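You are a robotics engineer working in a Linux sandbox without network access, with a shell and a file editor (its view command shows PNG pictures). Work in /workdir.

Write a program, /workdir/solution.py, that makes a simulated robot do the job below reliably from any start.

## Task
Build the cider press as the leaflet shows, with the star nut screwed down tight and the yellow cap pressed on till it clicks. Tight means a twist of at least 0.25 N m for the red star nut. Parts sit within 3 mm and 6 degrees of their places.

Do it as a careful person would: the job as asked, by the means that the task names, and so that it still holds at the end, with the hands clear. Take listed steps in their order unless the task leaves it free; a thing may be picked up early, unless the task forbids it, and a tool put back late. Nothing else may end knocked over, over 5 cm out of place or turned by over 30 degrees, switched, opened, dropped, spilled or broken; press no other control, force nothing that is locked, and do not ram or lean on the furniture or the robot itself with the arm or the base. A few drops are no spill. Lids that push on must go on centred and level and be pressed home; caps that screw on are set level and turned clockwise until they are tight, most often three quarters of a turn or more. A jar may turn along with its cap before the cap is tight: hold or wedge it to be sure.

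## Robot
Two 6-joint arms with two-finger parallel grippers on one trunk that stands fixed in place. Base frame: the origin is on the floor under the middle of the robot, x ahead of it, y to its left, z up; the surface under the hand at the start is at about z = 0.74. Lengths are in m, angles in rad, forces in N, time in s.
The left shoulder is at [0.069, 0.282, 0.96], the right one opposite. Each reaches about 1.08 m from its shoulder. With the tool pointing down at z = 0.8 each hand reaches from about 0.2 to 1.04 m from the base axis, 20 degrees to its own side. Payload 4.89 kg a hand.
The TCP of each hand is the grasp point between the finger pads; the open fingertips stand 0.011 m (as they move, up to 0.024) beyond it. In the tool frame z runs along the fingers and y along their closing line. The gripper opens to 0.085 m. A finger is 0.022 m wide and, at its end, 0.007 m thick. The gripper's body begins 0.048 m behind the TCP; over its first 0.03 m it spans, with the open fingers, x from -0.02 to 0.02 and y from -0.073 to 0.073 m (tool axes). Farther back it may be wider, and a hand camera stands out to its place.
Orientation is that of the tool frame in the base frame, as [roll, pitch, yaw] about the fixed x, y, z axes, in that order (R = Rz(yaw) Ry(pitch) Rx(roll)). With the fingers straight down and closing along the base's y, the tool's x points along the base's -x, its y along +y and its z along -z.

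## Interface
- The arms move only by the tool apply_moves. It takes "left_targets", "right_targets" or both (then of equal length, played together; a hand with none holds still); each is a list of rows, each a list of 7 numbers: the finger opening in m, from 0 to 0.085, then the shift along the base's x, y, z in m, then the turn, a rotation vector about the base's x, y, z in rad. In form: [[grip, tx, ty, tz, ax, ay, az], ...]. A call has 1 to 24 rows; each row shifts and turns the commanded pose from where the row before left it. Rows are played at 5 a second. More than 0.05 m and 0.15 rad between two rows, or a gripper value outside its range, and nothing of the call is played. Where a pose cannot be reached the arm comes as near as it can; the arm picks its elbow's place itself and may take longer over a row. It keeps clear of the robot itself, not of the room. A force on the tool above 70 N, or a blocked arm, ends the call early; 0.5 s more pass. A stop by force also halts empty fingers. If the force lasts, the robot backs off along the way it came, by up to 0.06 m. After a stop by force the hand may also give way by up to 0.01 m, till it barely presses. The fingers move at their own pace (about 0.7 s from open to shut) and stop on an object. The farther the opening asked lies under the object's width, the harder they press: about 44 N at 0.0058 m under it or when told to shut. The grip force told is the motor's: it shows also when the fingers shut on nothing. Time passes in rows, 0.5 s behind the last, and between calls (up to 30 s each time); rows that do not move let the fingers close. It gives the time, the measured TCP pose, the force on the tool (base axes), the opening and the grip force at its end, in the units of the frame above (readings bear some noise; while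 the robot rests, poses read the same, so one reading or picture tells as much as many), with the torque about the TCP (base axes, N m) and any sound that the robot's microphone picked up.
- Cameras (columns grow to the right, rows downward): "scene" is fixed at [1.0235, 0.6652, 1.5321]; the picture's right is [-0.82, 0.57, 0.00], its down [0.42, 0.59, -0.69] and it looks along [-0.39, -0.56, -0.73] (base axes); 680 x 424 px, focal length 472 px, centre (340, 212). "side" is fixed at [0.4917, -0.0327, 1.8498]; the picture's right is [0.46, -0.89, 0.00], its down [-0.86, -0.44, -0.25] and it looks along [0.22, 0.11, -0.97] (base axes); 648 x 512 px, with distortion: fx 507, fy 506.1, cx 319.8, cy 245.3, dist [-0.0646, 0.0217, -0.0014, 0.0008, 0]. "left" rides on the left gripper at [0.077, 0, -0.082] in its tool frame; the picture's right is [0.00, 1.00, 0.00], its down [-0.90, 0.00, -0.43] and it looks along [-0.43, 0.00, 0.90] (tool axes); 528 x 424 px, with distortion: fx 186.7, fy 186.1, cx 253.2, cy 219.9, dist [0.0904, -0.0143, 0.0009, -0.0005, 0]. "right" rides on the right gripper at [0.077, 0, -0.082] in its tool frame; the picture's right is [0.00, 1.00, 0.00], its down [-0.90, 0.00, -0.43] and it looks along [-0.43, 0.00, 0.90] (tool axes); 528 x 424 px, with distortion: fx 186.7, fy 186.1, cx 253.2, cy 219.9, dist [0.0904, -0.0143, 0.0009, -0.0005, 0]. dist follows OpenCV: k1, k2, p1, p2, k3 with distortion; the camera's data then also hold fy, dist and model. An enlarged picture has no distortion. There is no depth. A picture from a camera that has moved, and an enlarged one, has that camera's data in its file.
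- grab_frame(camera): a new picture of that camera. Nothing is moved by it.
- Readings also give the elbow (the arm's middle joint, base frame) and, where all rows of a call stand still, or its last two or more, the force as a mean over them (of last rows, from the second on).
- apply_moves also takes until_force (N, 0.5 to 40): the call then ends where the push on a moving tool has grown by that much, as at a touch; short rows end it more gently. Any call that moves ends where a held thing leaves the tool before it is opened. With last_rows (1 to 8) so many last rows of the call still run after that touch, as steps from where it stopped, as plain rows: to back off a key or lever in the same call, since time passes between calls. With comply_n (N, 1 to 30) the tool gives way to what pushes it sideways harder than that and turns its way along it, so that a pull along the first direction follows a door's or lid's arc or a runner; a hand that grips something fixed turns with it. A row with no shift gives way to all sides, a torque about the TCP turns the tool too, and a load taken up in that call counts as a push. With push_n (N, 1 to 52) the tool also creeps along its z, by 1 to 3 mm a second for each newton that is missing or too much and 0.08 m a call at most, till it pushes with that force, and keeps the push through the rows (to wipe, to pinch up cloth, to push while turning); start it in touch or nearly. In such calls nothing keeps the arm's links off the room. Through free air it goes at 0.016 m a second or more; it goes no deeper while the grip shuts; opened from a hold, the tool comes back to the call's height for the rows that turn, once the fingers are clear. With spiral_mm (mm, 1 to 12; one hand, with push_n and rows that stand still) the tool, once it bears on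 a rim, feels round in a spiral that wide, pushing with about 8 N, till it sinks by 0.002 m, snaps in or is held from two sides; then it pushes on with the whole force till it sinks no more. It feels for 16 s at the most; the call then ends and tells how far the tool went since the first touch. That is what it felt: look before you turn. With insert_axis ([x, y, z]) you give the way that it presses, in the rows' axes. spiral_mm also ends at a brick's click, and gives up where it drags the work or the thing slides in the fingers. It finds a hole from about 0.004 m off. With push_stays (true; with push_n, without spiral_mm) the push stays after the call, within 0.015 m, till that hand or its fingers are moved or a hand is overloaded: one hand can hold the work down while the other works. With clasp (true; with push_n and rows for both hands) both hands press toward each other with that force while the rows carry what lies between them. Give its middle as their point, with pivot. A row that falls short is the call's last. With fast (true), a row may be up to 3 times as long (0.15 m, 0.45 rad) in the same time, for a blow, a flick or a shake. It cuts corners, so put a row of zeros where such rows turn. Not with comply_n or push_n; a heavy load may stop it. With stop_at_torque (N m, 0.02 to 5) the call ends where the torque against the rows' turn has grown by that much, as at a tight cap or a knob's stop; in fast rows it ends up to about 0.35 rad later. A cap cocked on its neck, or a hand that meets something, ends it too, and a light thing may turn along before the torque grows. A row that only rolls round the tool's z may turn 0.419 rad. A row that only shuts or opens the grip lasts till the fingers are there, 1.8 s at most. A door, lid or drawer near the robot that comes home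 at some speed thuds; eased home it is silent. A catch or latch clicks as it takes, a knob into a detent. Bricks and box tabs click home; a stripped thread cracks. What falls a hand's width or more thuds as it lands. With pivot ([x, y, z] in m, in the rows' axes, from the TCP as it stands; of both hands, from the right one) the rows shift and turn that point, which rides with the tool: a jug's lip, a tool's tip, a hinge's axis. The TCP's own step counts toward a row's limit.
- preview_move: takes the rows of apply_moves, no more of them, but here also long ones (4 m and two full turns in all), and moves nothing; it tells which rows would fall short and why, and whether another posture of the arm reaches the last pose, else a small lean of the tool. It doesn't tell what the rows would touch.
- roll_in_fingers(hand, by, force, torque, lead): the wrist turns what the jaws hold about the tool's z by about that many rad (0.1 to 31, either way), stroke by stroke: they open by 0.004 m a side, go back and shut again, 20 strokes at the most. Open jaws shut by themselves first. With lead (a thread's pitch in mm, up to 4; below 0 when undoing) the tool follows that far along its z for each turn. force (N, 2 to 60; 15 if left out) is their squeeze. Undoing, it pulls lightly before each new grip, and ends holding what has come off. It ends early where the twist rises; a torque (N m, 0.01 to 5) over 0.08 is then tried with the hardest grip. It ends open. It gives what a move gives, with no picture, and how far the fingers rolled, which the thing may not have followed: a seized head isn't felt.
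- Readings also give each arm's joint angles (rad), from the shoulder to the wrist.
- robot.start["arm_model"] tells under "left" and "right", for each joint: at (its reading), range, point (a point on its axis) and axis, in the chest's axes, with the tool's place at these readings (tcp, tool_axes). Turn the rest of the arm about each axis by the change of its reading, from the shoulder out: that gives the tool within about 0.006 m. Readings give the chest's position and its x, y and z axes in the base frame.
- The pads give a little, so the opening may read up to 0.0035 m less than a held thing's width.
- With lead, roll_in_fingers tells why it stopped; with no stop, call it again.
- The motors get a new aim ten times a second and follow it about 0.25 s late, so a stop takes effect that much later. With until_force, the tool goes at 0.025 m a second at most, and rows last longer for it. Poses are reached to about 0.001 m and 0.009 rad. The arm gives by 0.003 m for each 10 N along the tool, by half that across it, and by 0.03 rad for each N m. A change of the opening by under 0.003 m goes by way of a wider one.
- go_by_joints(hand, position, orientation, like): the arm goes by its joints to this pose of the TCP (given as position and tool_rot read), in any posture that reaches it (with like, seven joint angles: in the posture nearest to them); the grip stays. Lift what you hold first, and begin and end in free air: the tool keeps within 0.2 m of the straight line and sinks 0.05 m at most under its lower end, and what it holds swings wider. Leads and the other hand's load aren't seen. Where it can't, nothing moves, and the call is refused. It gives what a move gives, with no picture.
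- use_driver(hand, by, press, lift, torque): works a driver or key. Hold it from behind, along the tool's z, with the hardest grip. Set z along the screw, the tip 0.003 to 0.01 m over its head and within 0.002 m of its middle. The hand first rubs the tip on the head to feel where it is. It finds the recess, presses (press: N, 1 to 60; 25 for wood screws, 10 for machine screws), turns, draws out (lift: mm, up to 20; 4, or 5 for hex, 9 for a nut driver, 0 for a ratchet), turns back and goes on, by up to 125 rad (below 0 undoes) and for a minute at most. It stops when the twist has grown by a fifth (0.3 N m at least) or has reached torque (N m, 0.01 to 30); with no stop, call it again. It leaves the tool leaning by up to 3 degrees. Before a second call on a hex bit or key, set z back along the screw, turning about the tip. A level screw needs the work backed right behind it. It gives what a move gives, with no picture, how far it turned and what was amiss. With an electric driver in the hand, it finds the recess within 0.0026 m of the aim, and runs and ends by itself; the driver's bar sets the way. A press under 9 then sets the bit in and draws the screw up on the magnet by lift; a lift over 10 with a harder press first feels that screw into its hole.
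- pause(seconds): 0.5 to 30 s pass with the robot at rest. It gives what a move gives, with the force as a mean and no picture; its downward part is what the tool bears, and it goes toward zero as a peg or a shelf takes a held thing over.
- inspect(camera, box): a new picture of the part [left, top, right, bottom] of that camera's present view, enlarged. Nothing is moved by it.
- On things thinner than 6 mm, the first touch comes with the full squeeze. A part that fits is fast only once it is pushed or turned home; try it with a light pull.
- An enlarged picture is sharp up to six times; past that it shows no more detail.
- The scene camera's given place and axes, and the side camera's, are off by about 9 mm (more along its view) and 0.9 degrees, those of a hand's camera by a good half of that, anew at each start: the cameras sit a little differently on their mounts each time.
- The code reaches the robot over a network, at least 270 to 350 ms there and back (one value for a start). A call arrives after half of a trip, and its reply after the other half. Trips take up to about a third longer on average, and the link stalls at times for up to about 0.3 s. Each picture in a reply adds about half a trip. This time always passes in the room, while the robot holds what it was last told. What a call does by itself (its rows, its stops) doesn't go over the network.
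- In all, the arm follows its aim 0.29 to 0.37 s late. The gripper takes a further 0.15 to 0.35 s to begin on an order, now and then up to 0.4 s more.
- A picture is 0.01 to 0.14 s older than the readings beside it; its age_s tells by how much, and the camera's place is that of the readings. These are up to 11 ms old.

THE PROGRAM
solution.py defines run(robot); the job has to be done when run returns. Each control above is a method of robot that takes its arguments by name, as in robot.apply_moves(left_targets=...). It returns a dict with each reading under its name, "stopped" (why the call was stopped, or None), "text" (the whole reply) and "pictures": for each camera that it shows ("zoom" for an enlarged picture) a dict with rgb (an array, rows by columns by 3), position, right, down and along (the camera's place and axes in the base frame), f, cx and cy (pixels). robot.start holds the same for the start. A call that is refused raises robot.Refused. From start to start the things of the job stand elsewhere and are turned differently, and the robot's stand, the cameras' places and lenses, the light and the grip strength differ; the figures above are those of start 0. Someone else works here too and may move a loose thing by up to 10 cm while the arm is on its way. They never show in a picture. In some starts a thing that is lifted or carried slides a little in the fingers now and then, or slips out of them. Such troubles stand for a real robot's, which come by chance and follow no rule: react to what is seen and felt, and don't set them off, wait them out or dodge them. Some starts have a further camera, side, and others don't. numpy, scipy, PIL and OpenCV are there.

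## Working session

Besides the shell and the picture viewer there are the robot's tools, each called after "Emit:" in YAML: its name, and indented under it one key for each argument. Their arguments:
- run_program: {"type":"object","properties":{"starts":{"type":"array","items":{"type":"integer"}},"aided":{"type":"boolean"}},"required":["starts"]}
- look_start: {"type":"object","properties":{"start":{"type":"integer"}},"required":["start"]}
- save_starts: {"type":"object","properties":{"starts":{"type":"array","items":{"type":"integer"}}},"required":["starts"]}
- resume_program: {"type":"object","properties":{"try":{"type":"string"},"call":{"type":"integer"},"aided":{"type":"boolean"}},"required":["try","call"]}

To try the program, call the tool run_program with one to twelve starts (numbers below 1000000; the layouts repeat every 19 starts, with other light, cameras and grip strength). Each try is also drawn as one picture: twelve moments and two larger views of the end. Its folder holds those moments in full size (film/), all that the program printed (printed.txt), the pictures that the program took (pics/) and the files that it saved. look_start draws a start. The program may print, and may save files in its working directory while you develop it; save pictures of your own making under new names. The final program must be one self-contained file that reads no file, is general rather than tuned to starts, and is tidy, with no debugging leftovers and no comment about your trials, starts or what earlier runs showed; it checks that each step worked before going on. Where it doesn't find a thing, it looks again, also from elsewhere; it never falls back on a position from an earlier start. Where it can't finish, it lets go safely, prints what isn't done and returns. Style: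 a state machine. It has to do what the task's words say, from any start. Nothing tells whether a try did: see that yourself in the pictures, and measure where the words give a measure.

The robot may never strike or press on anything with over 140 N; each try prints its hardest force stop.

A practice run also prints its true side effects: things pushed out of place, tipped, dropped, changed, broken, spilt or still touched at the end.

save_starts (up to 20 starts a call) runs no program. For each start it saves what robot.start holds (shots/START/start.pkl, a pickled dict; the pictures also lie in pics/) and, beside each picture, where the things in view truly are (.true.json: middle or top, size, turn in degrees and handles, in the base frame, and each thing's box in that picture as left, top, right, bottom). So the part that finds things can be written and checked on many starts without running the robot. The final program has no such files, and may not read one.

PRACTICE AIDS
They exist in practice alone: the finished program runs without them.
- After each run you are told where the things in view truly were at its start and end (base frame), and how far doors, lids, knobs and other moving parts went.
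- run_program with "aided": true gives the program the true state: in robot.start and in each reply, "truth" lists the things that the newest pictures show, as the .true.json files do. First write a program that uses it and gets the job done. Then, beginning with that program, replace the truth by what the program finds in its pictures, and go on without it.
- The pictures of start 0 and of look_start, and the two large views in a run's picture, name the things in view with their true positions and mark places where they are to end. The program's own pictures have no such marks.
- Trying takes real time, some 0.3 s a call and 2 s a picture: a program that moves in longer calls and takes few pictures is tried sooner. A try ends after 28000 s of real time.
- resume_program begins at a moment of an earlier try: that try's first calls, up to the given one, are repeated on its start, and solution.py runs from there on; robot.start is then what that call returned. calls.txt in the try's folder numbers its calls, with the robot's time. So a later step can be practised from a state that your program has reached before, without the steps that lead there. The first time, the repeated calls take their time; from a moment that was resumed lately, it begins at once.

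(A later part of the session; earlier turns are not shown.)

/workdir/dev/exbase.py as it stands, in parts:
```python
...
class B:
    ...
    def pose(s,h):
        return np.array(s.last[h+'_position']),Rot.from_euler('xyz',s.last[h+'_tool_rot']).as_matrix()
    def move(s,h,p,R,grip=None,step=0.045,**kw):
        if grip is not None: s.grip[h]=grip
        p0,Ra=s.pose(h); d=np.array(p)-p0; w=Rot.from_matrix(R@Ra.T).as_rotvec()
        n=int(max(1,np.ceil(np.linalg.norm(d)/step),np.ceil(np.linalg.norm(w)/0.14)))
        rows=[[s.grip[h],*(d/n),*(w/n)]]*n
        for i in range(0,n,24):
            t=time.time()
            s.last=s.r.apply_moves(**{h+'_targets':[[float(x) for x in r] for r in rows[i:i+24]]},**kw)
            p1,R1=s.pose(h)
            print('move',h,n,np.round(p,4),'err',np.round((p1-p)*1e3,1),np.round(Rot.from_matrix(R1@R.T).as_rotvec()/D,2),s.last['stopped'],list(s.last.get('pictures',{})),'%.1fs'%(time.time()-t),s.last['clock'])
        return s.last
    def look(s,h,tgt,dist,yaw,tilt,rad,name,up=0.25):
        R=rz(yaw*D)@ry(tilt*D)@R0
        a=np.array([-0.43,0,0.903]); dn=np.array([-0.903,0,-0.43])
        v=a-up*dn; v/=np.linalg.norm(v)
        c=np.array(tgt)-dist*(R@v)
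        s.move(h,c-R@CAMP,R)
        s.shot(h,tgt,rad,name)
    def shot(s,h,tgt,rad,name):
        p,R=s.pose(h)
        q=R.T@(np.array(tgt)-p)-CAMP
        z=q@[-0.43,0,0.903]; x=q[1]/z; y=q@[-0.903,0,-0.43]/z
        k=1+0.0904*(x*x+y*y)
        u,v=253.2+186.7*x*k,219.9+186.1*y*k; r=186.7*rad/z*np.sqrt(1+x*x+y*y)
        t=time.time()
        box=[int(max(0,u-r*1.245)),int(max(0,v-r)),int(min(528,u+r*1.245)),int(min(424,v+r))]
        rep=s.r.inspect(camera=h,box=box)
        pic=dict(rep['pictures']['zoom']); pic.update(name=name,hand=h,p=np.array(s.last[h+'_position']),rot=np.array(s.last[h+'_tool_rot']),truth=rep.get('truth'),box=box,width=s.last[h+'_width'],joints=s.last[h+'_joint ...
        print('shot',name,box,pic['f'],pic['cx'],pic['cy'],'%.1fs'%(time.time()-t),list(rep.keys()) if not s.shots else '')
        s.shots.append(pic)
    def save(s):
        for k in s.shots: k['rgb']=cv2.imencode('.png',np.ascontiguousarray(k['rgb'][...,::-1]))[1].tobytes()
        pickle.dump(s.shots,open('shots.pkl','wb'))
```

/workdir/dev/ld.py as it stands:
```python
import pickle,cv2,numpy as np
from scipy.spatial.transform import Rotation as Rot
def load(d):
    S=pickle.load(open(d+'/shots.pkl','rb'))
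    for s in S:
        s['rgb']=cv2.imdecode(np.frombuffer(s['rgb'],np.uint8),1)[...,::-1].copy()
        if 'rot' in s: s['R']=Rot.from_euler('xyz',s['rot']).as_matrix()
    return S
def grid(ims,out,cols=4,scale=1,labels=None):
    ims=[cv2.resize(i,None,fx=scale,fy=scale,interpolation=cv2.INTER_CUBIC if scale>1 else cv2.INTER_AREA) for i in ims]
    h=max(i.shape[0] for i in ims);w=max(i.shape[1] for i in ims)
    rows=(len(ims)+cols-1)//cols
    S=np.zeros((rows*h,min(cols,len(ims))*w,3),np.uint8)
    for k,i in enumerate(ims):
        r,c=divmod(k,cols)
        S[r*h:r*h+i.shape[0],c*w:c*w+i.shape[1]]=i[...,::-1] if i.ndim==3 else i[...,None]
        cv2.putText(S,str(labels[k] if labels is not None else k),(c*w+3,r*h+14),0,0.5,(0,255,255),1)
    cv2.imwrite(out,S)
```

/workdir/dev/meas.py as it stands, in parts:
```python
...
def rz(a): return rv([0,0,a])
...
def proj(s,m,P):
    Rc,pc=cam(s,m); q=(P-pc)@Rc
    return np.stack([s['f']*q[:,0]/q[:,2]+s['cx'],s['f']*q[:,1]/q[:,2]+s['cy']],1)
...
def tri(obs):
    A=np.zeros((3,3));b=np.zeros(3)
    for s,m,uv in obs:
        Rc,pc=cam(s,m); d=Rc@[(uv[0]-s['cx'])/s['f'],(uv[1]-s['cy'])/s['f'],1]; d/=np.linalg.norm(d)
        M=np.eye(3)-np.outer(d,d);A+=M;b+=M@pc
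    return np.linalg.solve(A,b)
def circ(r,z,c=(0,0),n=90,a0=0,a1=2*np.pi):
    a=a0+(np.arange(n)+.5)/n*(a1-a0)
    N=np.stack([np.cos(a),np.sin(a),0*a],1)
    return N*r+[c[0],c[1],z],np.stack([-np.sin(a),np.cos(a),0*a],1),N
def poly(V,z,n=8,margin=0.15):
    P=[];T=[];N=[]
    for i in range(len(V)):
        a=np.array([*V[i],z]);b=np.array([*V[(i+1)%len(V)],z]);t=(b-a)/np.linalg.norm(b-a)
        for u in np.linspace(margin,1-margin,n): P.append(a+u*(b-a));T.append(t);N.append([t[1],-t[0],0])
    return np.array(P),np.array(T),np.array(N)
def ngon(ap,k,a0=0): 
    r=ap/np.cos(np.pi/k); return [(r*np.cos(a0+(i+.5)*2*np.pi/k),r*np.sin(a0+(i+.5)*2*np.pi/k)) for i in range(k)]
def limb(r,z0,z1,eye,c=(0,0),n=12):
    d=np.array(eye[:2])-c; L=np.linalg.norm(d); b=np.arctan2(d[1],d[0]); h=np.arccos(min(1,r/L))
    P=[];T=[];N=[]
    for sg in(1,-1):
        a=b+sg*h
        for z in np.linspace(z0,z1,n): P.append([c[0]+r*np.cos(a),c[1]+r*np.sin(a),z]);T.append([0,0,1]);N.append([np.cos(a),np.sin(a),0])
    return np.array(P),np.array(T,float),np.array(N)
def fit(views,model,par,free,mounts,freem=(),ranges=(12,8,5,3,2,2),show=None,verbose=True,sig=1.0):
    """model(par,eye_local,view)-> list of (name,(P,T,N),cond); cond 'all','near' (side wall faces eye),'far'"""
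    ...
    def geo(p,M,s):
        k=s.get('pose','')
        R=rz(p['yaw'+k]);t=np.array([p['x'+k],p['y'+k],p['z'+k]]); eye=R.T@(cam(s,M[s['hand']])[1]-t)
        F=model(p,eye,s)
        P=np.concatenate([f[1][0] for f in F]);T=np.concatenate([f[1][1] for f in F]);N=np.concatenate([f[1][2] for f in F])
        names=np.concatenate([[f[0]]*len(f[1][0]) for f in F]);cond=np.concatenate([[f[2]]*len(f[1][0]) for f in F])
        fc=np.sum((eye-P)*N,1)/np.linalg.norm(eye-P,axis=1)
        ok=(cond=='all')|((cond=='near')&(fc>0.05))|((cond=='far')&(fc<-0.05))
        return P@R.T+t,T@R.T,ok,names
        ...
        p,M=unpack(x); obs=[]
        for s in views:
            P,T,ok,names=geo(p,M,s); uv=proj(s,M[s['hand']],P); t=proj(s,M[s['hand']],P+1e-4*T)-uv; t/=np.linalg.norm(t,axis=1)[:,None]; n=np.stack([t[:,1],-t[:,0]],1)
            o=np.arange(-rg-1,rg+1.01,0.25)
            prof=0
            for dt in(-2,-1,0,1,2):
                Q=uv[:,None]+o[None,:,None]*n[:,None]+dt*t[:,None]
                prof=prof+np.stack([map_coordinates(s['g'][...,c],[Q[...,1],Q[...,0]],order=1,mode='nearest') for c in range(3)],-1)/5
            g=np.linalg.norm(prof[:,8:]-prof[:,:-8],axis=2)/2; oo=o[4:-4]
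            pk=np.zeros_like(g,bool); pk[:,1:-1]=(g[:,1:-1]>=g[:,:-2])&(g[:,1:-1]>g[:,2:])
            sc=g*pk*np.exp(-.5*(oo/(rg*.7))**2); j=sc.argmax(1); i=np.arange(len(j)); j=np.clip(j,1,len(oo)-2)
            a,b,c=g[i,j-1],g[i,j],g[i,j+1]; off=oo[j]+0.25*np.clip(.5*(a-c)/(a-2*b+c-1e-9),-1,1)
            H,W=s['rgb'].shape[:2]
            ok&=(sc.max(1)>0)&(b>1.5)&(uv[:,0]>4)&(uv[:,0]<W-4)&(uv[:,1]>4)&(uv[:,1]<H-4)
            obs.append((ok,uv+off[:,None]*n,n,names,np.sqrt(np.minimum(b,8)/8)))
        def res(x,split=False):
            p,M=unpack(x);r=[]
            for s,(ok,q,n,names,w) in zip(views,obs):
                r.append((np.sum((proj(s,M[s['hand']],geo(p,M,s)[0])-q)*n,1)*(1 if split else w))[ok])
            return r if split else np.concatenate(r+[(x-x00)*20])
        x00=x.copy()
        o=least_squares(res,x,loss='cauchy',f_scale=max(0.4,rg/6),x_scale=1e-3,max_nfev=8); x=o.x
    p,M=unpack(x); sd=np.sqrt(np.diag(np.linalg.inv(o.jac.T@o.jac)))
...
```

View /workdir/s1.png

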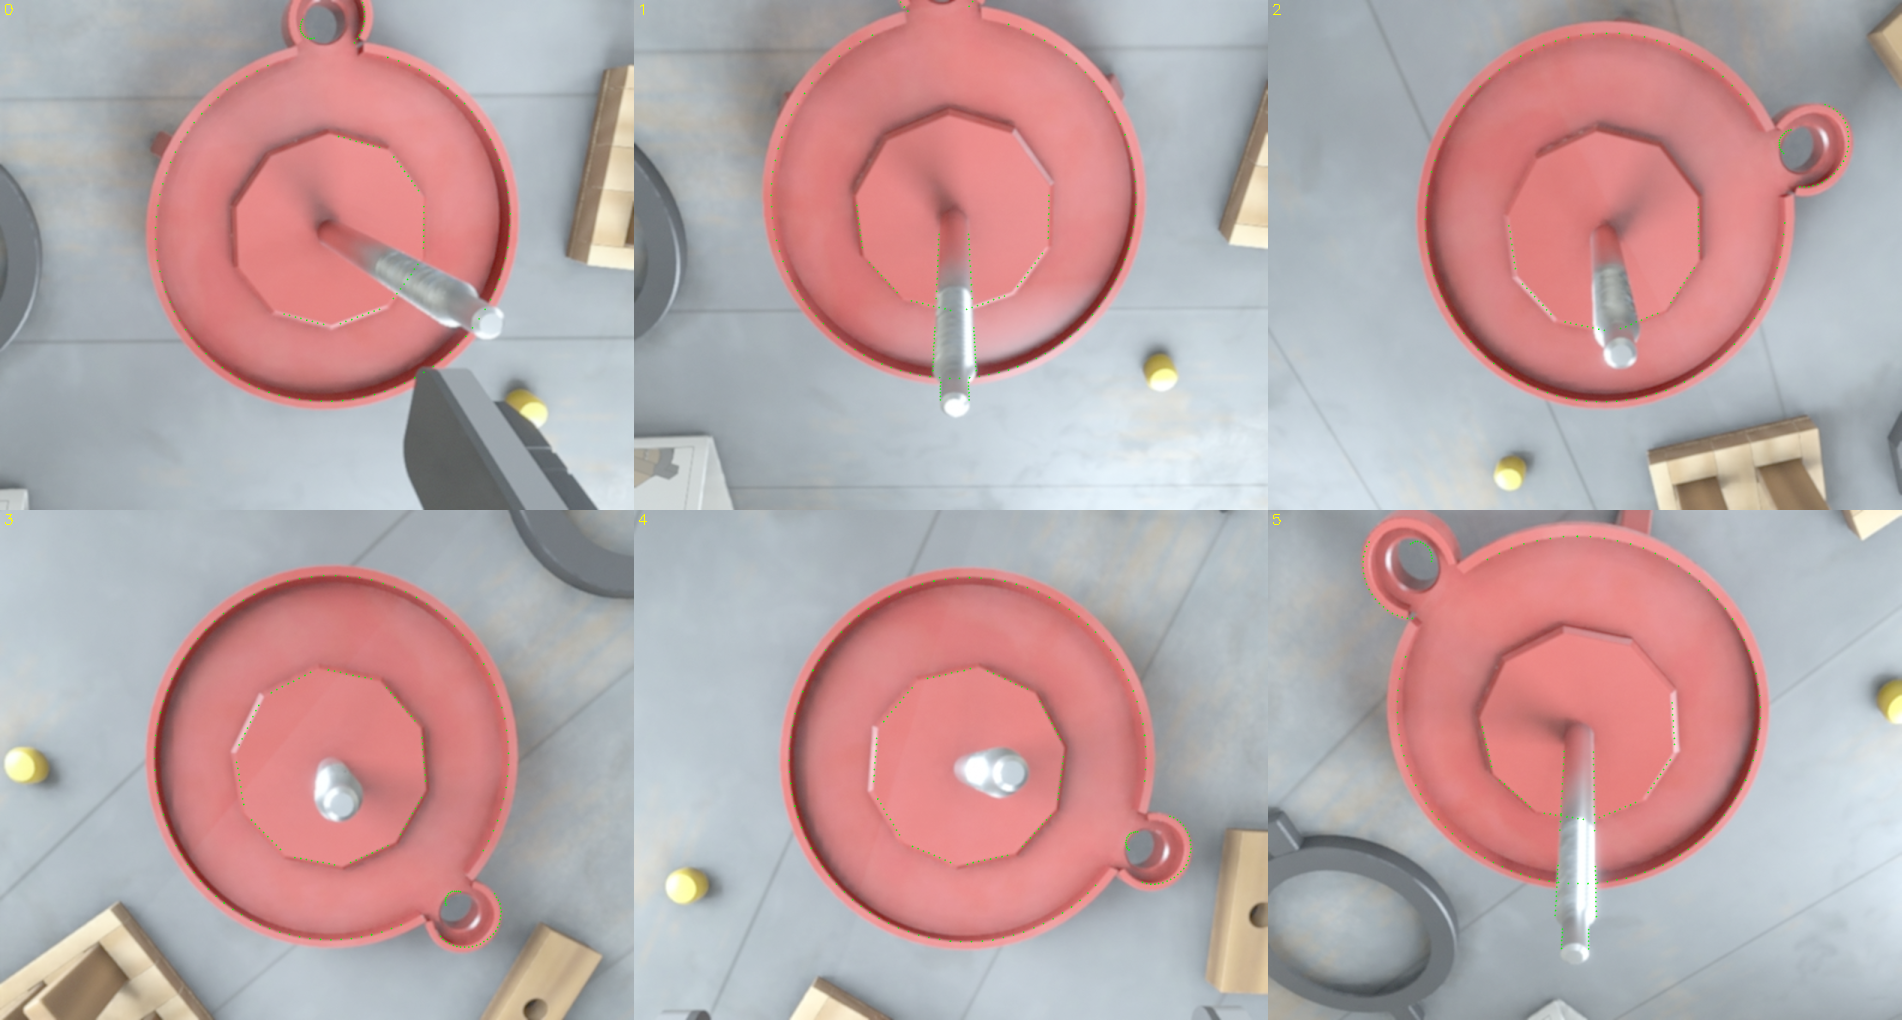

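```bash
cd /workdir/dev; python3 - <<'E'
s=open('meas.py').read()
s=s.replace("""        ok=(cond=='all')""","""        s['cue']=np.concatenate([[f[3] if len(f)>3 else '']*len(f[1][0]) for f in F]); s['N']=N@R.T
        ok=(cond=='all')""")
s=s.replace("""; oo=o[4:-4]
""","""; oo=o[4:-4]
            sg=np.sign(np.sum((proj(s,M[s['hand']],P+1e-4*s['N'])-uv)*n,1))[:,None]
            for cu,wv in dict(red=[.7,-.7,0],wood=[.7,0,-.7],yel=[.4,.4,-.8],lum=[.58,.58,.58]).items():
                for pre,k in(('-',-1),('+',1)):
                    m=s['cue']==pre+cu
                    g[m]=(k*sg*((prof[:,8:]-prof[:,:-8])@wv)/2)[m]
""")
s=s.replace("def circ(","from functools import lru_cache\n@lru_cache(4000)\ndef circ(")
s=s.replace('''    P=[];T=[];N=[]
    for i in range(len(V)):
        a=np.array([*V[i],z]);b=np.array([*V[(i+1)%len(V)],z]);t=(b-a)/np.linalg.norm(b-a)
        for u in np.linspace(margin,1-margin,n): P.append(a+u*(b-a));T.append(t);N.append([t[1],-t[0],0])
    return np.array(P),np.array(T),np.array(N)''','''    A=np.c_[np.array(V),np.full(len(V),z)];d=np.roll(A,-1,0)-A;t=d/np.linalg.norm(d,axis=1)[:,None]
    u=np.linspace(margin,1-margin,n)
    T=np.repeat(t,n,0)
    return (A[:,None]+u[None,:,None]*d[:,None]).reshape(-1,3),T,np.stack([T[:,1],-T[:,0],0*T[:,0]],1)''')
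open('meas.py','w').write(s)
E
cat > m1.py <<'E'
from meas import *
S=load('../runs/003_start13')
A0,A1=-np.pi/2+.3,1.5*np.pi-.3
def pan(p,eye,s):
    F=[('rimo',circ(p['ro'],p['zr'],(0,0),60,A0,A1),'far','-red'),
       ('spo',circ(p['so'],p['zs'],(0,-p['sd']),30,2.3,2*np.pi+.84),'far','-red'),
       ('rimi',circ(p['ri'],p['zr'],(0,0),60,A0,A1),'all','+lum'),
       ('boss',poly(ngon(p['ba'],10,p['byaw']),p['zb'],4),'far','-lum')]
    if s.get('tip'): F+=[('thr',limb(p['rt'],0.165,0.195,eye),'all'),('shaft',limb(p['rs'],0.07,0.14,eye),'all','+red'),('tip',limb(p['rp'],0.202,0.212,eye,n=6),'all')]
    return F
V=[S[i] for i in (0,1,2,3,4,5,6,9,30,31,32,33,34,35)]
for i in (1,5,9,35): S[i]['tip']=1
par=dict(x=0.7755,y=0.002,z=0.74,yaw=-87.5*D,ro=0.091,ri=0.087,zr=0.056,so=0.018,zs=0.056,sd=0.103,ba=0.047,zb=0.051,byaw=0,rt=0.007,rs=0.007,rp=0.0045)
M=dict(left=np.zeros(6),right=np.zeros(6))
p,M=fit(V,lambda *a:pan(*a)[:2],par,['x','y','yaw','zr','ro'],M,['left','right'],ranges=(20,10,6),sig=2)
for s in V[8:]: s['pose']='2'
p.update(x2=p['x'],y2=p['y'],z2=p['z'],yaw2=p['yaw'])
p,M=fit(V,pan,p,[k for k in p if k not in('z','z2')],M,['left','right'],ranges=(4,3,2),show=('../s1.png',6))
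pickle.dump((p,M),open('m1.pkl','wb'))
E
time python3 m1.py
```

```text
x=776.04(0.07) y=2.33(0.05) yaw=-87.59(0.10) zr=55.02(0.39) ro=91.14(0.16)
left [13.92  9.33 22.07] [ 1.373 -1.49  -0.122] [1.   1.53 0.47 0.26 0.15 0.11]
right [-2.36 -4.58  7.7 ] [-0.89   0.063  0.679] [0.73 1.14 0.35 0.19 0.11 0.08]
per view [1.35, 0.71, 0.28, 0.32, 0.52, 0.67, 0.3, 1.05, 0.9, 1.12, 0.95, 0.49, 0.58, 2.16]
{'rimo': (709, 0.5), 'spo': (186, 0.87)}
x=775.74(0.04) y=2.36(0.03) yaw=-87.56(0.07) ro=93.10(0.12) ri=88.69(0.12) zr=54.87(0.20) so=20.15(0.14) zs=55.33(0.43) sd=103.80(0.18) ba=47.01(0.13) zb=50.96(0.60) byaw=0.05(0.37) rt=6.82(0.14) rs=7.11(0.14) rp=4.43(0.14) x2=776.98(0.07) y2=3.30(0.07) yaw2=-87.69(0.09)
left [ 3.99 -0.22 12.08] [-0.397  0.347 -0.138] [0.63 0.99 0.42 0.16 0.1  0.06]
right [-0.48  0.64  1.58] [-0.312 -0.22   0.531] [0.28 0.59 0.37 0.09 0.05 0.05]
per view [0.22, 0.24, 0.11, 0.16, 0.13, 0.25, 0.07, 0.55, 0.26, 0.21, 0.2, 0.11, 0.17, 0.23]
{'boss': (285, 0.17), 'rimi': (807, 0.17), 'rimo': (690, 0.16), 'shaft': (52, 0.41), 'spo': (180, 0.13), 'thr': (75, 0.84), 'tip': (26, 0.34)}/workdir/dev/meas.py:87: RuntimeWarning: invalid value encountered in sqrt
  obs.append((ok,uv+off[:,None]*n,n,names,np.sqrt(np.minimum(b,8)/8)))

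real	0m24.592s
user	0m27.617s
sys	0m0.411s
```

```bash
cd /workdir/dev; cat > m2.py <<'E'
from meas import *
import warnings; warnings.simplefilter('ignore')
S=load('../runs/003_start13')
p0,M=pickle.load(open('m1.pkl','rb'))
def rect(cx,cy,a,b): return [(cx-a,cy-b),(cx+a,cy-b),(cx+a,cy+b),(cx-a,cy+b)]
def rot(f,a):
    R=rz(a); return tuple(x@R.T for x in f)
def ring(p,eye,s):
    F=[('o',poly(ngon(p['ao'],10,np.pi*0),p['h'],5),'far','+lum'),('i',poly(ngon(p['ai'],10,0),p['h'],5),'near','-lum')]
    if 'sw' in p:
        f=poly(rect(p['sr'],0,p['st'],p['sw']),p['h'],3,.25)
        for k in range(10): F.append(('slot',rot(f,k*36*D),'all','+lum'))
    return F
V=S[36:39]
p,_=fit(V,ring,dict(x=.575,y=.224,z=.74,yaw=37*D,ao=.072,ai=.051,h=.016),['x','y','yaw'],M,ranges=(10,6,3))
p.update(sr=.0615,st=.006,sw=.0155)
p,_=fit(V,ring,p,[k for k in p if k!='z'],M,ranges=(5,3,2),show=('../s1.png',3))
def hoop(p,eye,s): return [('o',circ(p['ro'],p['h']),'far','+lum'),('i',circ(p['ri'],p['h']),'near','-lum')]
p,_=fit(S[12:15],hoop,dict(x=.796,y=-.226,z=.74,yaw=0,ro=.074,ri=.056,h=.016),['x','y','ro','ri','h'],M,ranges=(8,5,3,2))
def plate(p,eye,s): return [('o',circ(p['ro'],p['h']),'far','-wood'),('t',circ(p['rt'],p['ht']),'all'),('i',circ(p['ri'],p['ht']),'all','+lum')]
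p,_=fit(S[15:18],plate,dict(x=.814,y=-.441,z=.74,yaw=0,ro=.0535,h=.009,rt=.016,ri=.0075,ht=.089),['x','y','ro','ri','h','rt','ht'],M,ranges=(8,5,3,2))
def block(p,eye,s): return [('o',poly(rect(0,0,p['a'],p['b']),p['h']),'far','-wood'),('i',circ(p['ri'],p['h']),'all','+lum')]
p,_=fit(S[27:30],block,dict(x=.584,y=0,z=.74,yaw=-67*D,a=.048,b=.018,h=.022,ri=.0075),['x','y','yaw','a','b','h','ri'],M,ranges=(10,5,3,2))
def th(p,eye,s): return [('o',circ(p['ro'],p['h']),'far','-yel'),('i',circ(p['ri'],p['hi']),'near','+lum')]
p,_=fit(S[24:27],th,dict(x=.549,y=-.158,z=.74,yaw=0,ro=.017,h=.009,ri=.0075,hi=.009),['x','y','ro','h','ri','hi'],M,ranges=(15,8,3,2))
k=1/.62
def T(*a): return tri([(S[i],M[S[i]['hand']],((u%327.3)*k,(v%263.5)*k)) for i,u,v in a])
print('nut',T((21,1203,438),(22,1470,462),(23,1875,402)),'arm',T((21,1266,409),(22,1524,480),(23,1916,336)))
print('strainer',T((18,261,333),(19,585,443),(20,871,329)),T((18,252,353),(19,578,426),(20,867,299)))
E
python3 m2.py
```

```text
x=574.96(0.13) y=225.30(0.10) yaw=36.48(0.42)
per view [0.3, 1.15, 0.2]
{'i': (3, 3.2), 'o': (93, 0.36)}
x=574.97(0.05) y=225.38(0.05) yaw=36.66(0.05) ao=71.95(0.09) ai=49.97(0.11) h=16.27(0.14) sr=61.50(0.05) st=5.71(0.05) sw=14.64(0.06)
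per view [0.16, 1.14, 0.32]
{'i': (14, 0.1), 'o': (92, 0.36), 'slot': (333, 0.32)}
x=794.98(0.14) y=-226.24(0.13) ro=74.06(0.20) ri=56.36(0.18) h=14.80(0.42)
per view [0.48, 0.37, 0.2]
{'i': (23, 0.16), 'o': (187, 0.36)}
x=813.25(0.04) y=-441.18(0.04) ro=53.74(0.13) ri=7.54(0.04) h=11.88(0.41) rt=16.31(0.04) ht=89.73(0.08)
per view [0.36, 0.32, 0.74]
{'i': (265, 0.42), 'o': (164, 0.41), 't': (252, 0.44)}
x=583.83(0.05) y=0.50(0.05) yaw=-66.45(0.26) a=47.72(0.09) b=17.84(0.13) h=22.08(0.09) ri=7.74(0.04)
per view [0.29, 0.82, 0.55]
{'i': (270, 0.42), 'o': (64, 0.5)}
x=549.10(0.03) y=-158.07(0.05) ro=16.73(0.11) h=9.71(0.23) ri=7.71(0.08) hi=9.38(0.20)
per view [0.31, 0.99, 0.47]
{'i': (81, 0.37), 'o': (97, 0.47)}
nut [ 0.58659125 -0.27754782  0.76167898] arm [ 0.57091905 -0.2443982   0.75608967]
strainer [ 0.69505035 -0.41925646  0.77327852] [ 0.69480053 -0.4191683   0.75138888]
```

View /workdir/s1.png

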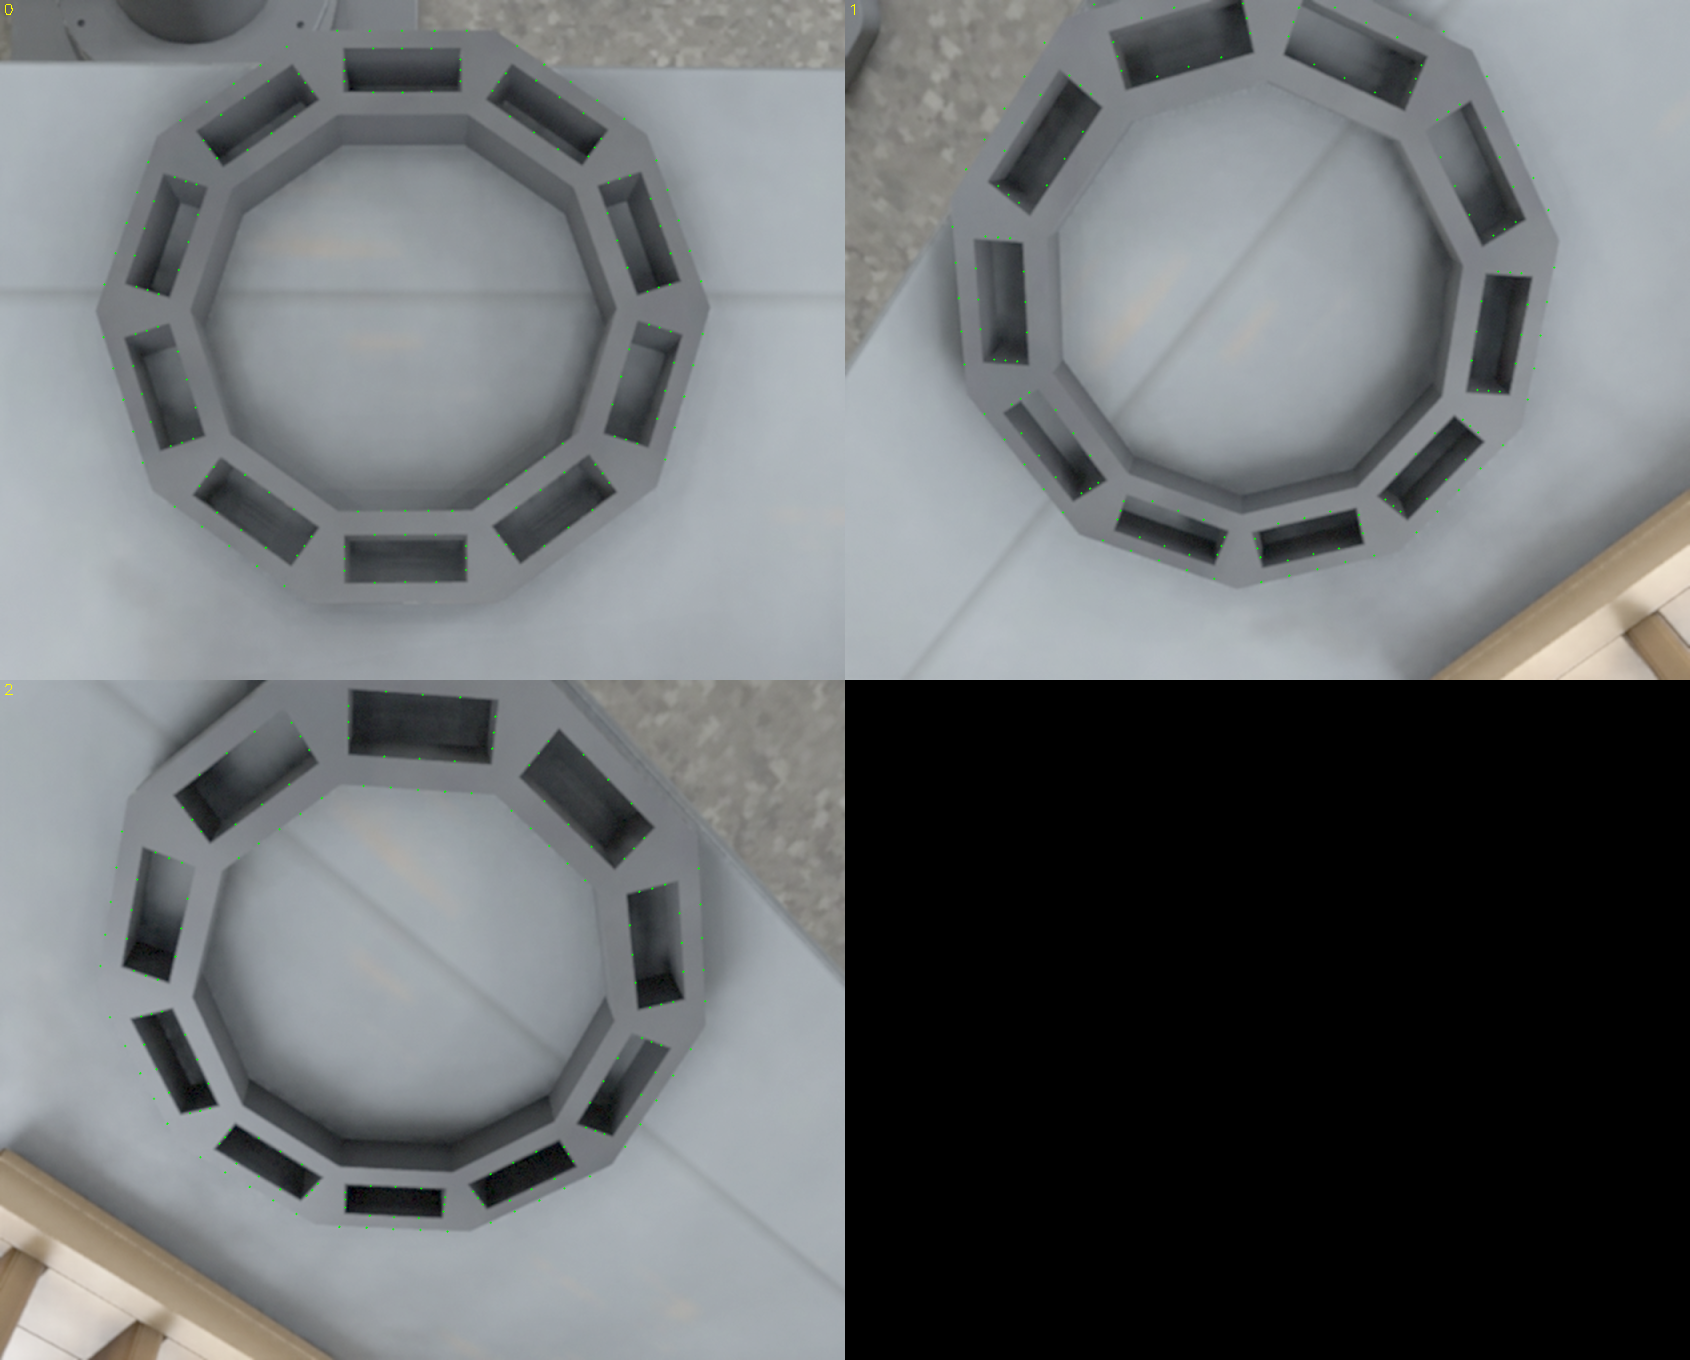

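```bash
cd /workdir/dev; cat > kin.py <<'E'
import numpy as np,pickle
from scipy.spatial.transform import Rotation as Rot
D=np.pi/180
def rv(w): return Rot.from_rotvec(w).as_matrix()
def rz(a): return rv([0,0,a])
def ry(a): return rv([0,a,0])
def rx(a): return rv([a,0,0])
R0=np.diag([-1.,1,-1])
class Kin:
    def __init__(s,start,h):
        m=start['arm_model'][h]; J=[0,1,3,4,5,6]; c=np.array(start['chest position'])
        s.at=np.array(m['at'])[J]; s.rng=np.array(m['range'])[J]; s.pt=np.array(m['point'])[J]+c; s.ax=np.array(m['axis'])[J]; s.ax/=np.linalg.norm(s.ax,axis=1)[:,None]
        s.tcp=np.array(m['tcp'])+c; s.R=np.array(m['tool_axes']).T
    def fk(s,q):
        R=np.eye(3);t=np.zeros(3);A=[];P=[]
        for i in range(6):
            A.append(R@s.ax[i]);P.append(R@s.pt[i]+t)
            Q=rv(s.ax[i]*(q[i]-s.at[i])); t=t+R@(s.pt[i]-Q@s.pt[i]); R=R@Q
        return R@s.tcp+t,R@s.R,np.array(A),np.array(P)
    def ik(s,p,R,q):
        q=q.copy()
        for it in range(40):
            p1,R1,A,P=s.fk(q); e=np.r_[p-p1,Rot.from_matrix(R@R1.T).as_rotvec()*.3]
            if np.linalg.norm(e)<1e-4: return q,True
            J=np.r_[np.cross(A,p1-P).T,A.T*.3]; dq=np.linalg.solve(J.T@J+1e-4*np.eye(6),J.T@e)
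            q=np.clip(q+dq*min(1,.4/abs(dq).max()),s.rng[:,0],s.rng[:,1])
        return q,False
    def path(s,q,p,R):
        p0,Ra,_,_=s.fk(q); w=Rot.from_matrix(R@Ra.T).as_rotvec(); n=int(max(np.linalg.norm(p-p0)/.05,np.linalg.norm(w)/.2))+1
        for i in range(1,n+1):
            q,ok=s.ik(p0+(p-p0)*i/n,rv(w*i/n)@Ra,q)
            if not ok: return q,False
        return q,True
E
python3 - <<'E'
from kin import *
from ld import *
import json,glob
st=pickle.load(open('../shots/13/start.pkl','rb'))
K={h:Kin(st,h) for h in('left','right')}
print(K['left'].pt,K['left'].ax)
S=load('../runs/003_start13')
for s in S[::4]:
    p,R,_,_=K[s['hand']].fk(np.array(s['joints'])[[0,1,3,4,5,6]]); print(np.round((p-s['p'])*1e3,1),np.round(Rot.from_matrix(R@s['R'].T).as_rotvec()/D,2),s['joints'][3])
for n in range(19):
    T={}
    for f in glob.glob(f'../shots/{n}/pics/*.true.json'):
        for t in json.load(open(f))['things']: T[(t['name'],tuple(t['centre']))]=t
    pan=[t for k,t in T.items() if 'pan' in k[0]][0]; c=np.array(pan['centre'][:2])+rz(pan['yaw']*D)[:2,1]*0.012
    sv=np.array([t['centre'][:2] for k,t in T.items() if 'stave' in k[0]])
    print(n,c.round(3),'pan from L %.3f R %.3f'%(np.hypot(*(c-[.06,.42])),np.hypot(*(c-[.06,-.42]))),'staves L max %.3f'%np.hypot(*(sv-[.06,.42]).T).max(),'R min %.3f'%np.hypot(*(sv-[.06,-.42]).T).min(), 'plate R %.3f'%[np.hypot(*(np.array(t['centre'][:2])-[.06,-.42])) for k,t in T.items() if 'plate' in k[0]][0])
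for z in(0.76,0.8,0.89,0.91,1.0,1.04,1.08):
  o=[]
  for tilt in(0,10,20,30,45):
    q=K['left'].at;r=0.6
    while True:
        q,ok=K['left'].path(q,np.array([.06+r,.42,z]),ry(-tilt*D)@R0)
        if not ok or q[2]<0.25:break
        r+=0.004
    o.append(round(r,3))
  print(z,o)
E
```

```text
[[0.06   0.4201 0.9599]
 [0.069  0.2824 0.9599]
 [0.1209 0.4171 1.3806]
 [0.5061 0.4422 1.312 ]
 [0.5143 0.3154 1.312 ]
 [0.6141 0.3219 1.212 ]] [[ 0.00000000e+00  0.00000000e+00 -1.00000000e+00]
 [-6.50986193e-02  9.97878835e-01  0.00000000e+00]
 [-6.50986193e-02  9.97878835e-01  0.00000000e+00]
 [ 6.50986193e-02 -9.97878835e-01  0.00000000e+00]
 [ 9.97878790e-01  6.50986163e-02  2.99993624e-04]
 [-2.99999973e-04  2.99999973e-04  9.99999910e-01]]
[ 0.3  0.  -0.3] [-0.01  0.02 -0.01] 0.086
[-0.  -0.3 -0. ] [ 0.04 -0.01  0.02] 0.021
[0.2 0.1 0.4] [ 0.08 -0.02  0.03] 1.583
[-0.1  0.   0.4] [-0.03  0.05  0.03] 0.019
[-0.  -0.  -0.5] [0.1  0.07 0.02] 1.197
[-0.   0.1 -0.4] [0.06 0.   0.11] 1.96
[-0.1  0.6 -0.4] [-0.04 -0.04  0.07] 1.3
[-0.3  0.1 -0.3] [-0.09  0.    0.04] 1.522
[-0.6 -0.6  0.6] [-0.03 -0.09 -0.08] 0.36
[-0.8  0.1 -0.8] [-0.04  0.08 -0.04] 1.147
[-0.2 -0.5  0.3] [-0.01 -0.02  0.04] 1.187
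[ 0.   0.9 -0.7] [-0.01  0.02  0.03] 0.716
0 [0.748 0.097] pan from L 0.760 R 0.860 staves L max 0.698 R min 0.971 plate R 0.665
1 [0.719 0.019] pan from L 0.771 R 0.792 staves L max 0.751 R min 0.905 plate R 0.526
2 [0.51  0.015] pan from L 0.605 R 0.626 staves L max 0.567 R min 0.776 plate R 0.524
3 [ 0.71  -0.078] pan from L 0.819 R 0.735 staves L max 0.766 R min 0.839 plate R 0.694
4 [0.678 0.12 ] pan from L 0.687 R 0.821 staves L max 0.805 R min 1.001 plate R 0.667
5 [ 0.552 -0.03 ] pan from L 0.667 R 0.628 staves L max 0.641 R min 0.803 plate R 0.575
6 [0.366 0.191] pan from L 0.382 R 0.683 staves L max 0.579 R min 0.783 plate R 0.530
7 [ 0.778 -0.01 ] pan from L 0.837 R 0.827 staves L max 0.856 R min 0.952 plate R 0.793
8 [0.734 0.088] pan from L 0.751 R 0.844 staves L max 0.796 R min 0.987 plate R 0.685
9 [0.686 0.049] pan from L 0.728 R 0.782 staves L max 0.602 R min 0.795 plate R 0.574
10 [0.66  0.065] pan from L 0.697 R 0.772 staves L max 0.732 R min 0.953 plate R 0.668
11 [0.61  0.115] pan from L 0.629 R 0.767 staves L max 0.729 R min 0.937 plate R 0.621
12 [ 0.56  -0.035] pan from L 0.676 R 0.631 staves L max 0.645 R min 0.753 plate R 0.546
13 [0.777 0.003] pan from L 0.830 R 0.832 staves L max 0.755 R min 0.898 plate R 0.754
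14 [0.71  0.015] pan from L 0.766 R 0.782 staves L max 0.851 R min 0.948 plate R 0.695
15 [ 0.66  -0.035] pan from L 0.753 R 0.713 staves L max 0.834 R min 0.933 plate R 0.602
16 [ 0.772 -0.037] pan from L 0.846 R 0.808 staves L max 0.915 R min 0.942 plate R 0.700
17 [0.697 0.02 ] pan from L 0.752 R 0.774 staves L max 0.843 R min 0.964 plate R 0.659
18 [0.66  0.065] pan from L 0.697 R 0.772 staves L max 0.700 R min 0.926 plate R 0.664
0.76 [0.92, 0.964, 1.0, 1.028, 1.06]
0.8 [0.92, 0.96, 1.0, 1.032, 1.064]
0.89 [0.904, 0.948, 0.992, 1.024, 1.064]
0.91 [0.9, 0.944, 0.988, 1.024, 1.064]
1.0 [0.872, 0.92, 0.964, 1.004, 1.052]
1.04 [0.856, 0.904, 0.952, 0.996, 1.044]
1.08 [0.84, 0.888, 0.936, 0.98, 1.036]
```

```bash
cd /workdir; python3 - <<'E'
s=open('dev/exbase.py').read()
s=s.replace("rows=[[s.grip[h],*(d/n),*(w/n)]]*n","rows=[[s.grip[h],*(d/n),*(w/n)]]*n+[[s.grip[h],0,0,0,0,0,0]]*(0 if kw else 3)")
s=s.replace("s.last['stopped'],list(s.last.get('pictures',{})),'%.1fs'%(time.time()-t),s.last['clock'])","s.last['stopped'],s.last[h+'_contact_force'],s.last[h+'_wrist_torque'],s.last[h+'_width'],s.last[h+'_grasp_force'],s.last['clock'])")
s=s.replace("        print('shot',name,box,pic['f'],pic['cx'],pic['cy'],'%.1fs'%(time.time()-t),list(rep.keys()) if not s.shots else '')\n","        pic['last']={k:v for k,v in s.last.items() if k not in('truth','pictures')}; print('shot',len(s.shots),name)\n")
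s=s.replace("    def save(s):","""    def setgrip(s,h,g):
        s.grip[h]=g; s.last=s.r.apply_moves(**{h+'_targets':[[g,0,0,0,0,0,0]]*4}); print('grip',g,s.last[h+'_width'],s.last[h+'_grasp_force'],s.last[h+'_contact_force'],s.last['clock'])
    def save(s):""")
open('dev/exbase.py','w').write(s)
E
cat dev/exbase.py > solution.py; cat >> solution.py <<'E'
def run(robot):
    b=B(robot)
    try: go(b)
    finally: b.save()
def go(b):
    G=np.array([0.55,0.22,1.05])
    b.move('left',G,R0)
    for i in range(3): b.move('left',G,R0)
    for d in ([.0003,0,0],[.0003,0,0],[0,.0005,0],[0,-.0005,0],[0,0,.0005],[0,0,0],[0,0,0]):
        b.last=b.r.apply_moves(left_targets=[[.085,*d,0,0,0]]+[[.085,0,0,0,0,0,0]]*2); print(d,b.last['left_position'],b.last['left_tool_rot'])
    b.setgrip('right',0.085)
    b.look('right',G+[0,0,0.06],0.33,90,-75,0.15,'gripx')
    b.move('left',G,rz(-90*D)@R0)
    for g in(0.085,0.05,0.03,0.011):
        b.setgrip('left',g); b.shot('right',G+[0,0,0.06],0.13,'gripy')
    b.move('left',G,R0); b.shot('right',G+[0,0,0.06],0.13,'gripx')
    b.move('left',G,rz(90*D)@R0); b.shot('right',G+[0,0,0.06],0.13,'gripy')
    b.setgrip('left',0.085)
    b.move('left',[0.45,0.45,1.05],R0)
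    b.move('right',[0.55,-0.2,1.05],R0)
    b.look('right',[0.776,0.003,0.935],0.2,45,-65,0.035,'spindle',up=0.3)
    b.shot('right',[0.776,0.003,0.82],0.09,'spindle')
    b.move('right',[0.55,-0.2,1.0],R0)
    b.look('right',[0.672,-0.002,0.785],0.2,30,-45,0.03,'spout')
    b.look('right',[0.672,-0.002,0.785],0.2,-20,-15,0.03,'spout')
    b.move('right',[0.55,-0.2,1.0],R0)
    for name,t,rad,dist in [('strainer',[0.695,-0.419,0.755],0.03,0.18),('nut',[0.5866,-0.2775,0.755],0.045,0.18)]:
        for yaw,tilt in [(0,25),(50,-10),(-40,-35)]:
            b.look('right',t,dist,yaw,tilt,rad,name)
    H=np.array([0.55,-0.05,1.05]); RH=rz(90*D)@ry(-70*D)@R0
    def show(h,name,off,rad):
        o='left' if h=='right' else 'right'; sg=1 if h=='right' else -1
        p,R=b.pose(h); t=p+R@off
        b.shot(h,t,rad,name+'_own')
        b.move(h,[0.55,-0.2*sg,1.05],R0)
        R=rz(sg*90*D)@ry(-70*D)@R0
        b.move(h,H*[1,sg,1],R); p,R=b.pose(h); t=p+R@off
        b.look(o,t,0.22,-sg*90,-75,rad,name+'_under')
        b.look(o,t,0.22,-sg*90,-45,rad,name+'_under')
        b.move(o,[0.45,0.45*sg,1.05],R0)
        b.move(h,[0.55,-0.2*sg,1.05],R0)
    def pick(h,name,xy,z,yaw,op,off,rad):
        R=rz(yaw*D)@R0
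        b.move(h,[*xy,0.93],R,op); b.move(h,[*xy,z+0.03],R); b.move(h,[*xy,z],R,step=.01); b.setgrip(h,0.0)
        b.move(h,[*xy,z+.02],R,step=.01); b.move(h,[*xy,0.97],R)
        show(h,name,np.array(off),rad)
        b.move(h,[*xy,0.93],R); b.move(h,[*xy,z+.02],R); b.move(h,[*xy,z-.003],R,step=.01,until_force=6); print(b.last['text']); b.setgrip(h,op); b.move(h,[*xy,0.95],R)
    pick('right','hoop',[0.795,-0.2262-0.065],0.768,0,0.04,[0,0.065,0.02],0.09)
    pick('right','nut',[0.5866,-0.2775],0.770,-20,0.045,[0,0,0.02],0.045)
    pick('right','plate',[0.8133,-0.4412],0.830,0,0.05,[0,0,0.08],0.07)
    b.move('right',[0.45,-0.45,1.05],R0)
    pick('left','ring',[0.575+0.061*np.cos(108.66*D),0.2254+0.061*np.sin(108.66*D)],0.768,18.66,0.04,[0,-0.061,0.02],0.09)
    b.move('left',[0.6,0.3,1.0],R0)
    for yaw,tilt in [(0,10),(-50,-20),(-90,0)]: b.look('left',[0.723,0.186,0.84],0.17,yaw,tilt,0.035,'stave')
    b.move('left',[0.7,0.2,1.0],R0)
    pick('left','stave',[0.7232,0.1857],0.848,-6,0.028,[0,0,0.06],0.05)
E
```

```text
(no output)
```

Emit:
run_program:
  starts: [13]

```text
start 13: the program ran to its end; ended at 365 s after 160 calls; force stops 0; side effects: none; picture: runs/004_start13/film.png
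truly, at the start (base frame, m): cider press pan middle [0.765, 0.002, 0.848], turned -87.0 degrees; slotted foot ring middle [0.575, 0.224, 0.748], turned 37.0 degrees; oak stave middle [0.742, 0.361, 0.796], turned -96.0 degrees; oak stave middle [0.737, 0.317, 0.796], turned -96.0 degrees; oak stave middle [0.733, 0.273, 0.796], turned -96.0 degrees; oak stave middle [0.728, 0.229, 0.796], turned -96.0 degrees; oak stave middle [0.723, 0.186, 0.796], turned -96.0 degrees; oak stave middle [0.796, 0.355, 0.796], turned -96.0 degrees; oak stave middle [0.791, 0.311, 0.796], turned -96.0 degrees; oak stave middle [0.786, 0.267, 0.796], turned -96.0 degrees; oak stave middle [0.781, 0.223, 0.796], turned -96.0 degrees; oak stave middle [0.776, 0.18, 0.796], turned -96.0 degrees; top hoop middle [0.796, -0.226, 0.748], turned -22.0 degrees; pressing plate middle [0.814, -0.441, 0.785], turned 92.0 degrees; pressure block middle [0.584, 0.0, 0.751], turned -67.0 degrees; thrust ring middle [0.549, -0.158, 0.745], turned -135.0 degrees
truly, at the end (base frame, m): cider press pan middle [0.765, 0.002, 0.848], turned -87.0 degrees; slotted foot ring middle [0.575, 0.225, 0.748], turned 36.0 degrees; oak stave middle [0.742, 0.361, 0.796], turned -96.0 degrees; oak stave middle [0.737, 0.317, 0.796], turned -96.0 degrees; oak stave middle [0.733, 0.273, 0.796], turned -96.0 degrees; oak stave middle [0.728, 0.229, 0.796], turned -96.0 degrees; oak stave middle [0.722, 0.186, 0.796], turned -96.0 degrees; oak stave middle [0.796, 0.354, 0.796], turned -96.0 degrees; oak stave middle [0.791, 0.311, 0.796], turned -96.0 degrees; oak stave middle [0.786, 0.267, 0.796], turned -96.0 degrees; oak stave middle [0.781, 0.223, 0.796], turned -96.0 degrees; oak stave middle [0.776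, 0.18, 0.796], turned -96.0 degrees; top hoop middle [0.795, -0.233, 0.748], turned -17.0 degrees; pressing plate middle [0.816, -0.443, 0.785], turned 92.0 degrees; pressure block middle [0.584, 0.0, 0.751], turned -67.0 degrees; thrust ring middle [0.549, -0.158, 0.745], turned -135.0 degrees
05] err [-0.2 -0.5 -2.1] [-0.03  0.   -0.02] None [-0.6, -0.2, -0.6] [0.07, 0.0, -0.01] 0.0106 31.7 333.4
move left 14 [0.55 0.05 1.05] err [ 1.  -0.2 -0.3] [ 0.1  -0.13 -0.15] None [0.2, 0.3, -0.7] [0.0, 0.0, 0.01] 0.0106 31.9 337.8
move right 14 [ 0.5509 -0.127   1.0959] err [0.  0.5 0.1] [ 0.   -0.1   0.02] None [0.2, 0.0, 0.1] [-0.01, 0.0, 0.01] 0.0499 0.0 342.2
shot 33 stave_under
move right 4 [ 0.5509 -0.0774  1.1472] err [-1.1 -0.1 -0.1] [-0.19  0.06 -0.06] None [0.7, 0.3, 0.3] [0.02, 0.0, 0.0] 0.0499 0.0 345.0
shot 34 stave_under
move right 13 [ 0.45 -0.45  1.05] err [-0.1  0.2 -0.5] [-0.09 -0.34  0.03] None [0.4, 0.3, -0.3] [-0.02, 0.03, 0.0] 0.0499 0.2 349.7
move left 14 [0.55 0.2  1.05] err [-0.8 -0.9 -0.2] [-0.02 -0.29 -0.09] None [0.8, -0.7, 0.1] [-0.01, 0.01, -0.02] 0.0106 31.2 354.0
move left 5 [0.7232 0.1857 0.93  ] err [-2.   1.3 -1.6] [ 0.02 -0.    0.41] None [-0.5, 0.1, -0.6] [0.01, -0.01, -0.02] 0.0106 31.6 356.6
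move left 2 [0.7232 0.1857 0.868 ] err [ 1.6 -1.5  0.1] [ 0.05  0.11 -0.22] None [0.8, -0.5, -0.4] [-0.01, 0.01, 0.0] 0.0106 32.1 358.6
move left 3 [0.7232 0.1857 0.845 ] err [0.1 0.1 3. ] [ 0.05  0.11 -0.22] stopped in row 3 (left hand): the force on the tool changed by as much as was asked; the commanded pose now lies on the row's line, as far along as the tool got [0.0, 0.4, 0.0] [-0.03, -0.01, 0.03] 0.0106 31.8 360.7
clock: 360.7
left_position: [0.7233, 0.1858, 0.848]
left_tool_rot: [3.141, -0.002, 3.033]
left_contact_force: [0.0, 0.4, 0.0]
left_wrist_torque: [-0.03, -0.01, 0.03]
left_width: 0.0106
left_grasp_force: 31.8
left_joint angles: [0.148, 0.653, 0.0, 1.473, 2.126, 1.571, 0.04]
left_elbow: [0.3135, 0.374, 1.2978]
right_position: [0.4498, -0.4498, 1.0495]
right_tool_rot: [-3.14, 0.006, -3.14]
right_contact_force: [0.0, 0.4, -0.7]
right_wrist_torque: [0.02, -0.01, 0.04]
right_width: 0.0499
right_grasp_force: 0.1
right_joint angles: [-0.426, -0.283, 0.0, 2.053, 1.775, 1.569, -0.428]
right_elbow: [-0.0455, -0.3641, 1.3689]
left joints allow a turn about the tool's z of: [2.967, -2.967]
chest position: [-0.0, 0.0001, 0.9599]
chest axes: [[1.0, 0.0, 0.0], [0.0, 1.0, 0.0], [0.0, 0.0, 1.0]]
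stopped in row 3 (left hand): the force on the tool changed by as much as was asked; the commanded pose now lies on the row's line, as far along as the tool got
grip 0.028 0.028 0.0 [-0.1, 0.8, 0.3] 362.9
move left 3 [0.7232 0.1857 0.95  ] err [-0.2  0.   1.4] [ 0.02 -0.    0.29] None [-0.8, -0.7, 0.5] [-0.01, 0.0, 0.03] 0.028 0.0 365.1
```

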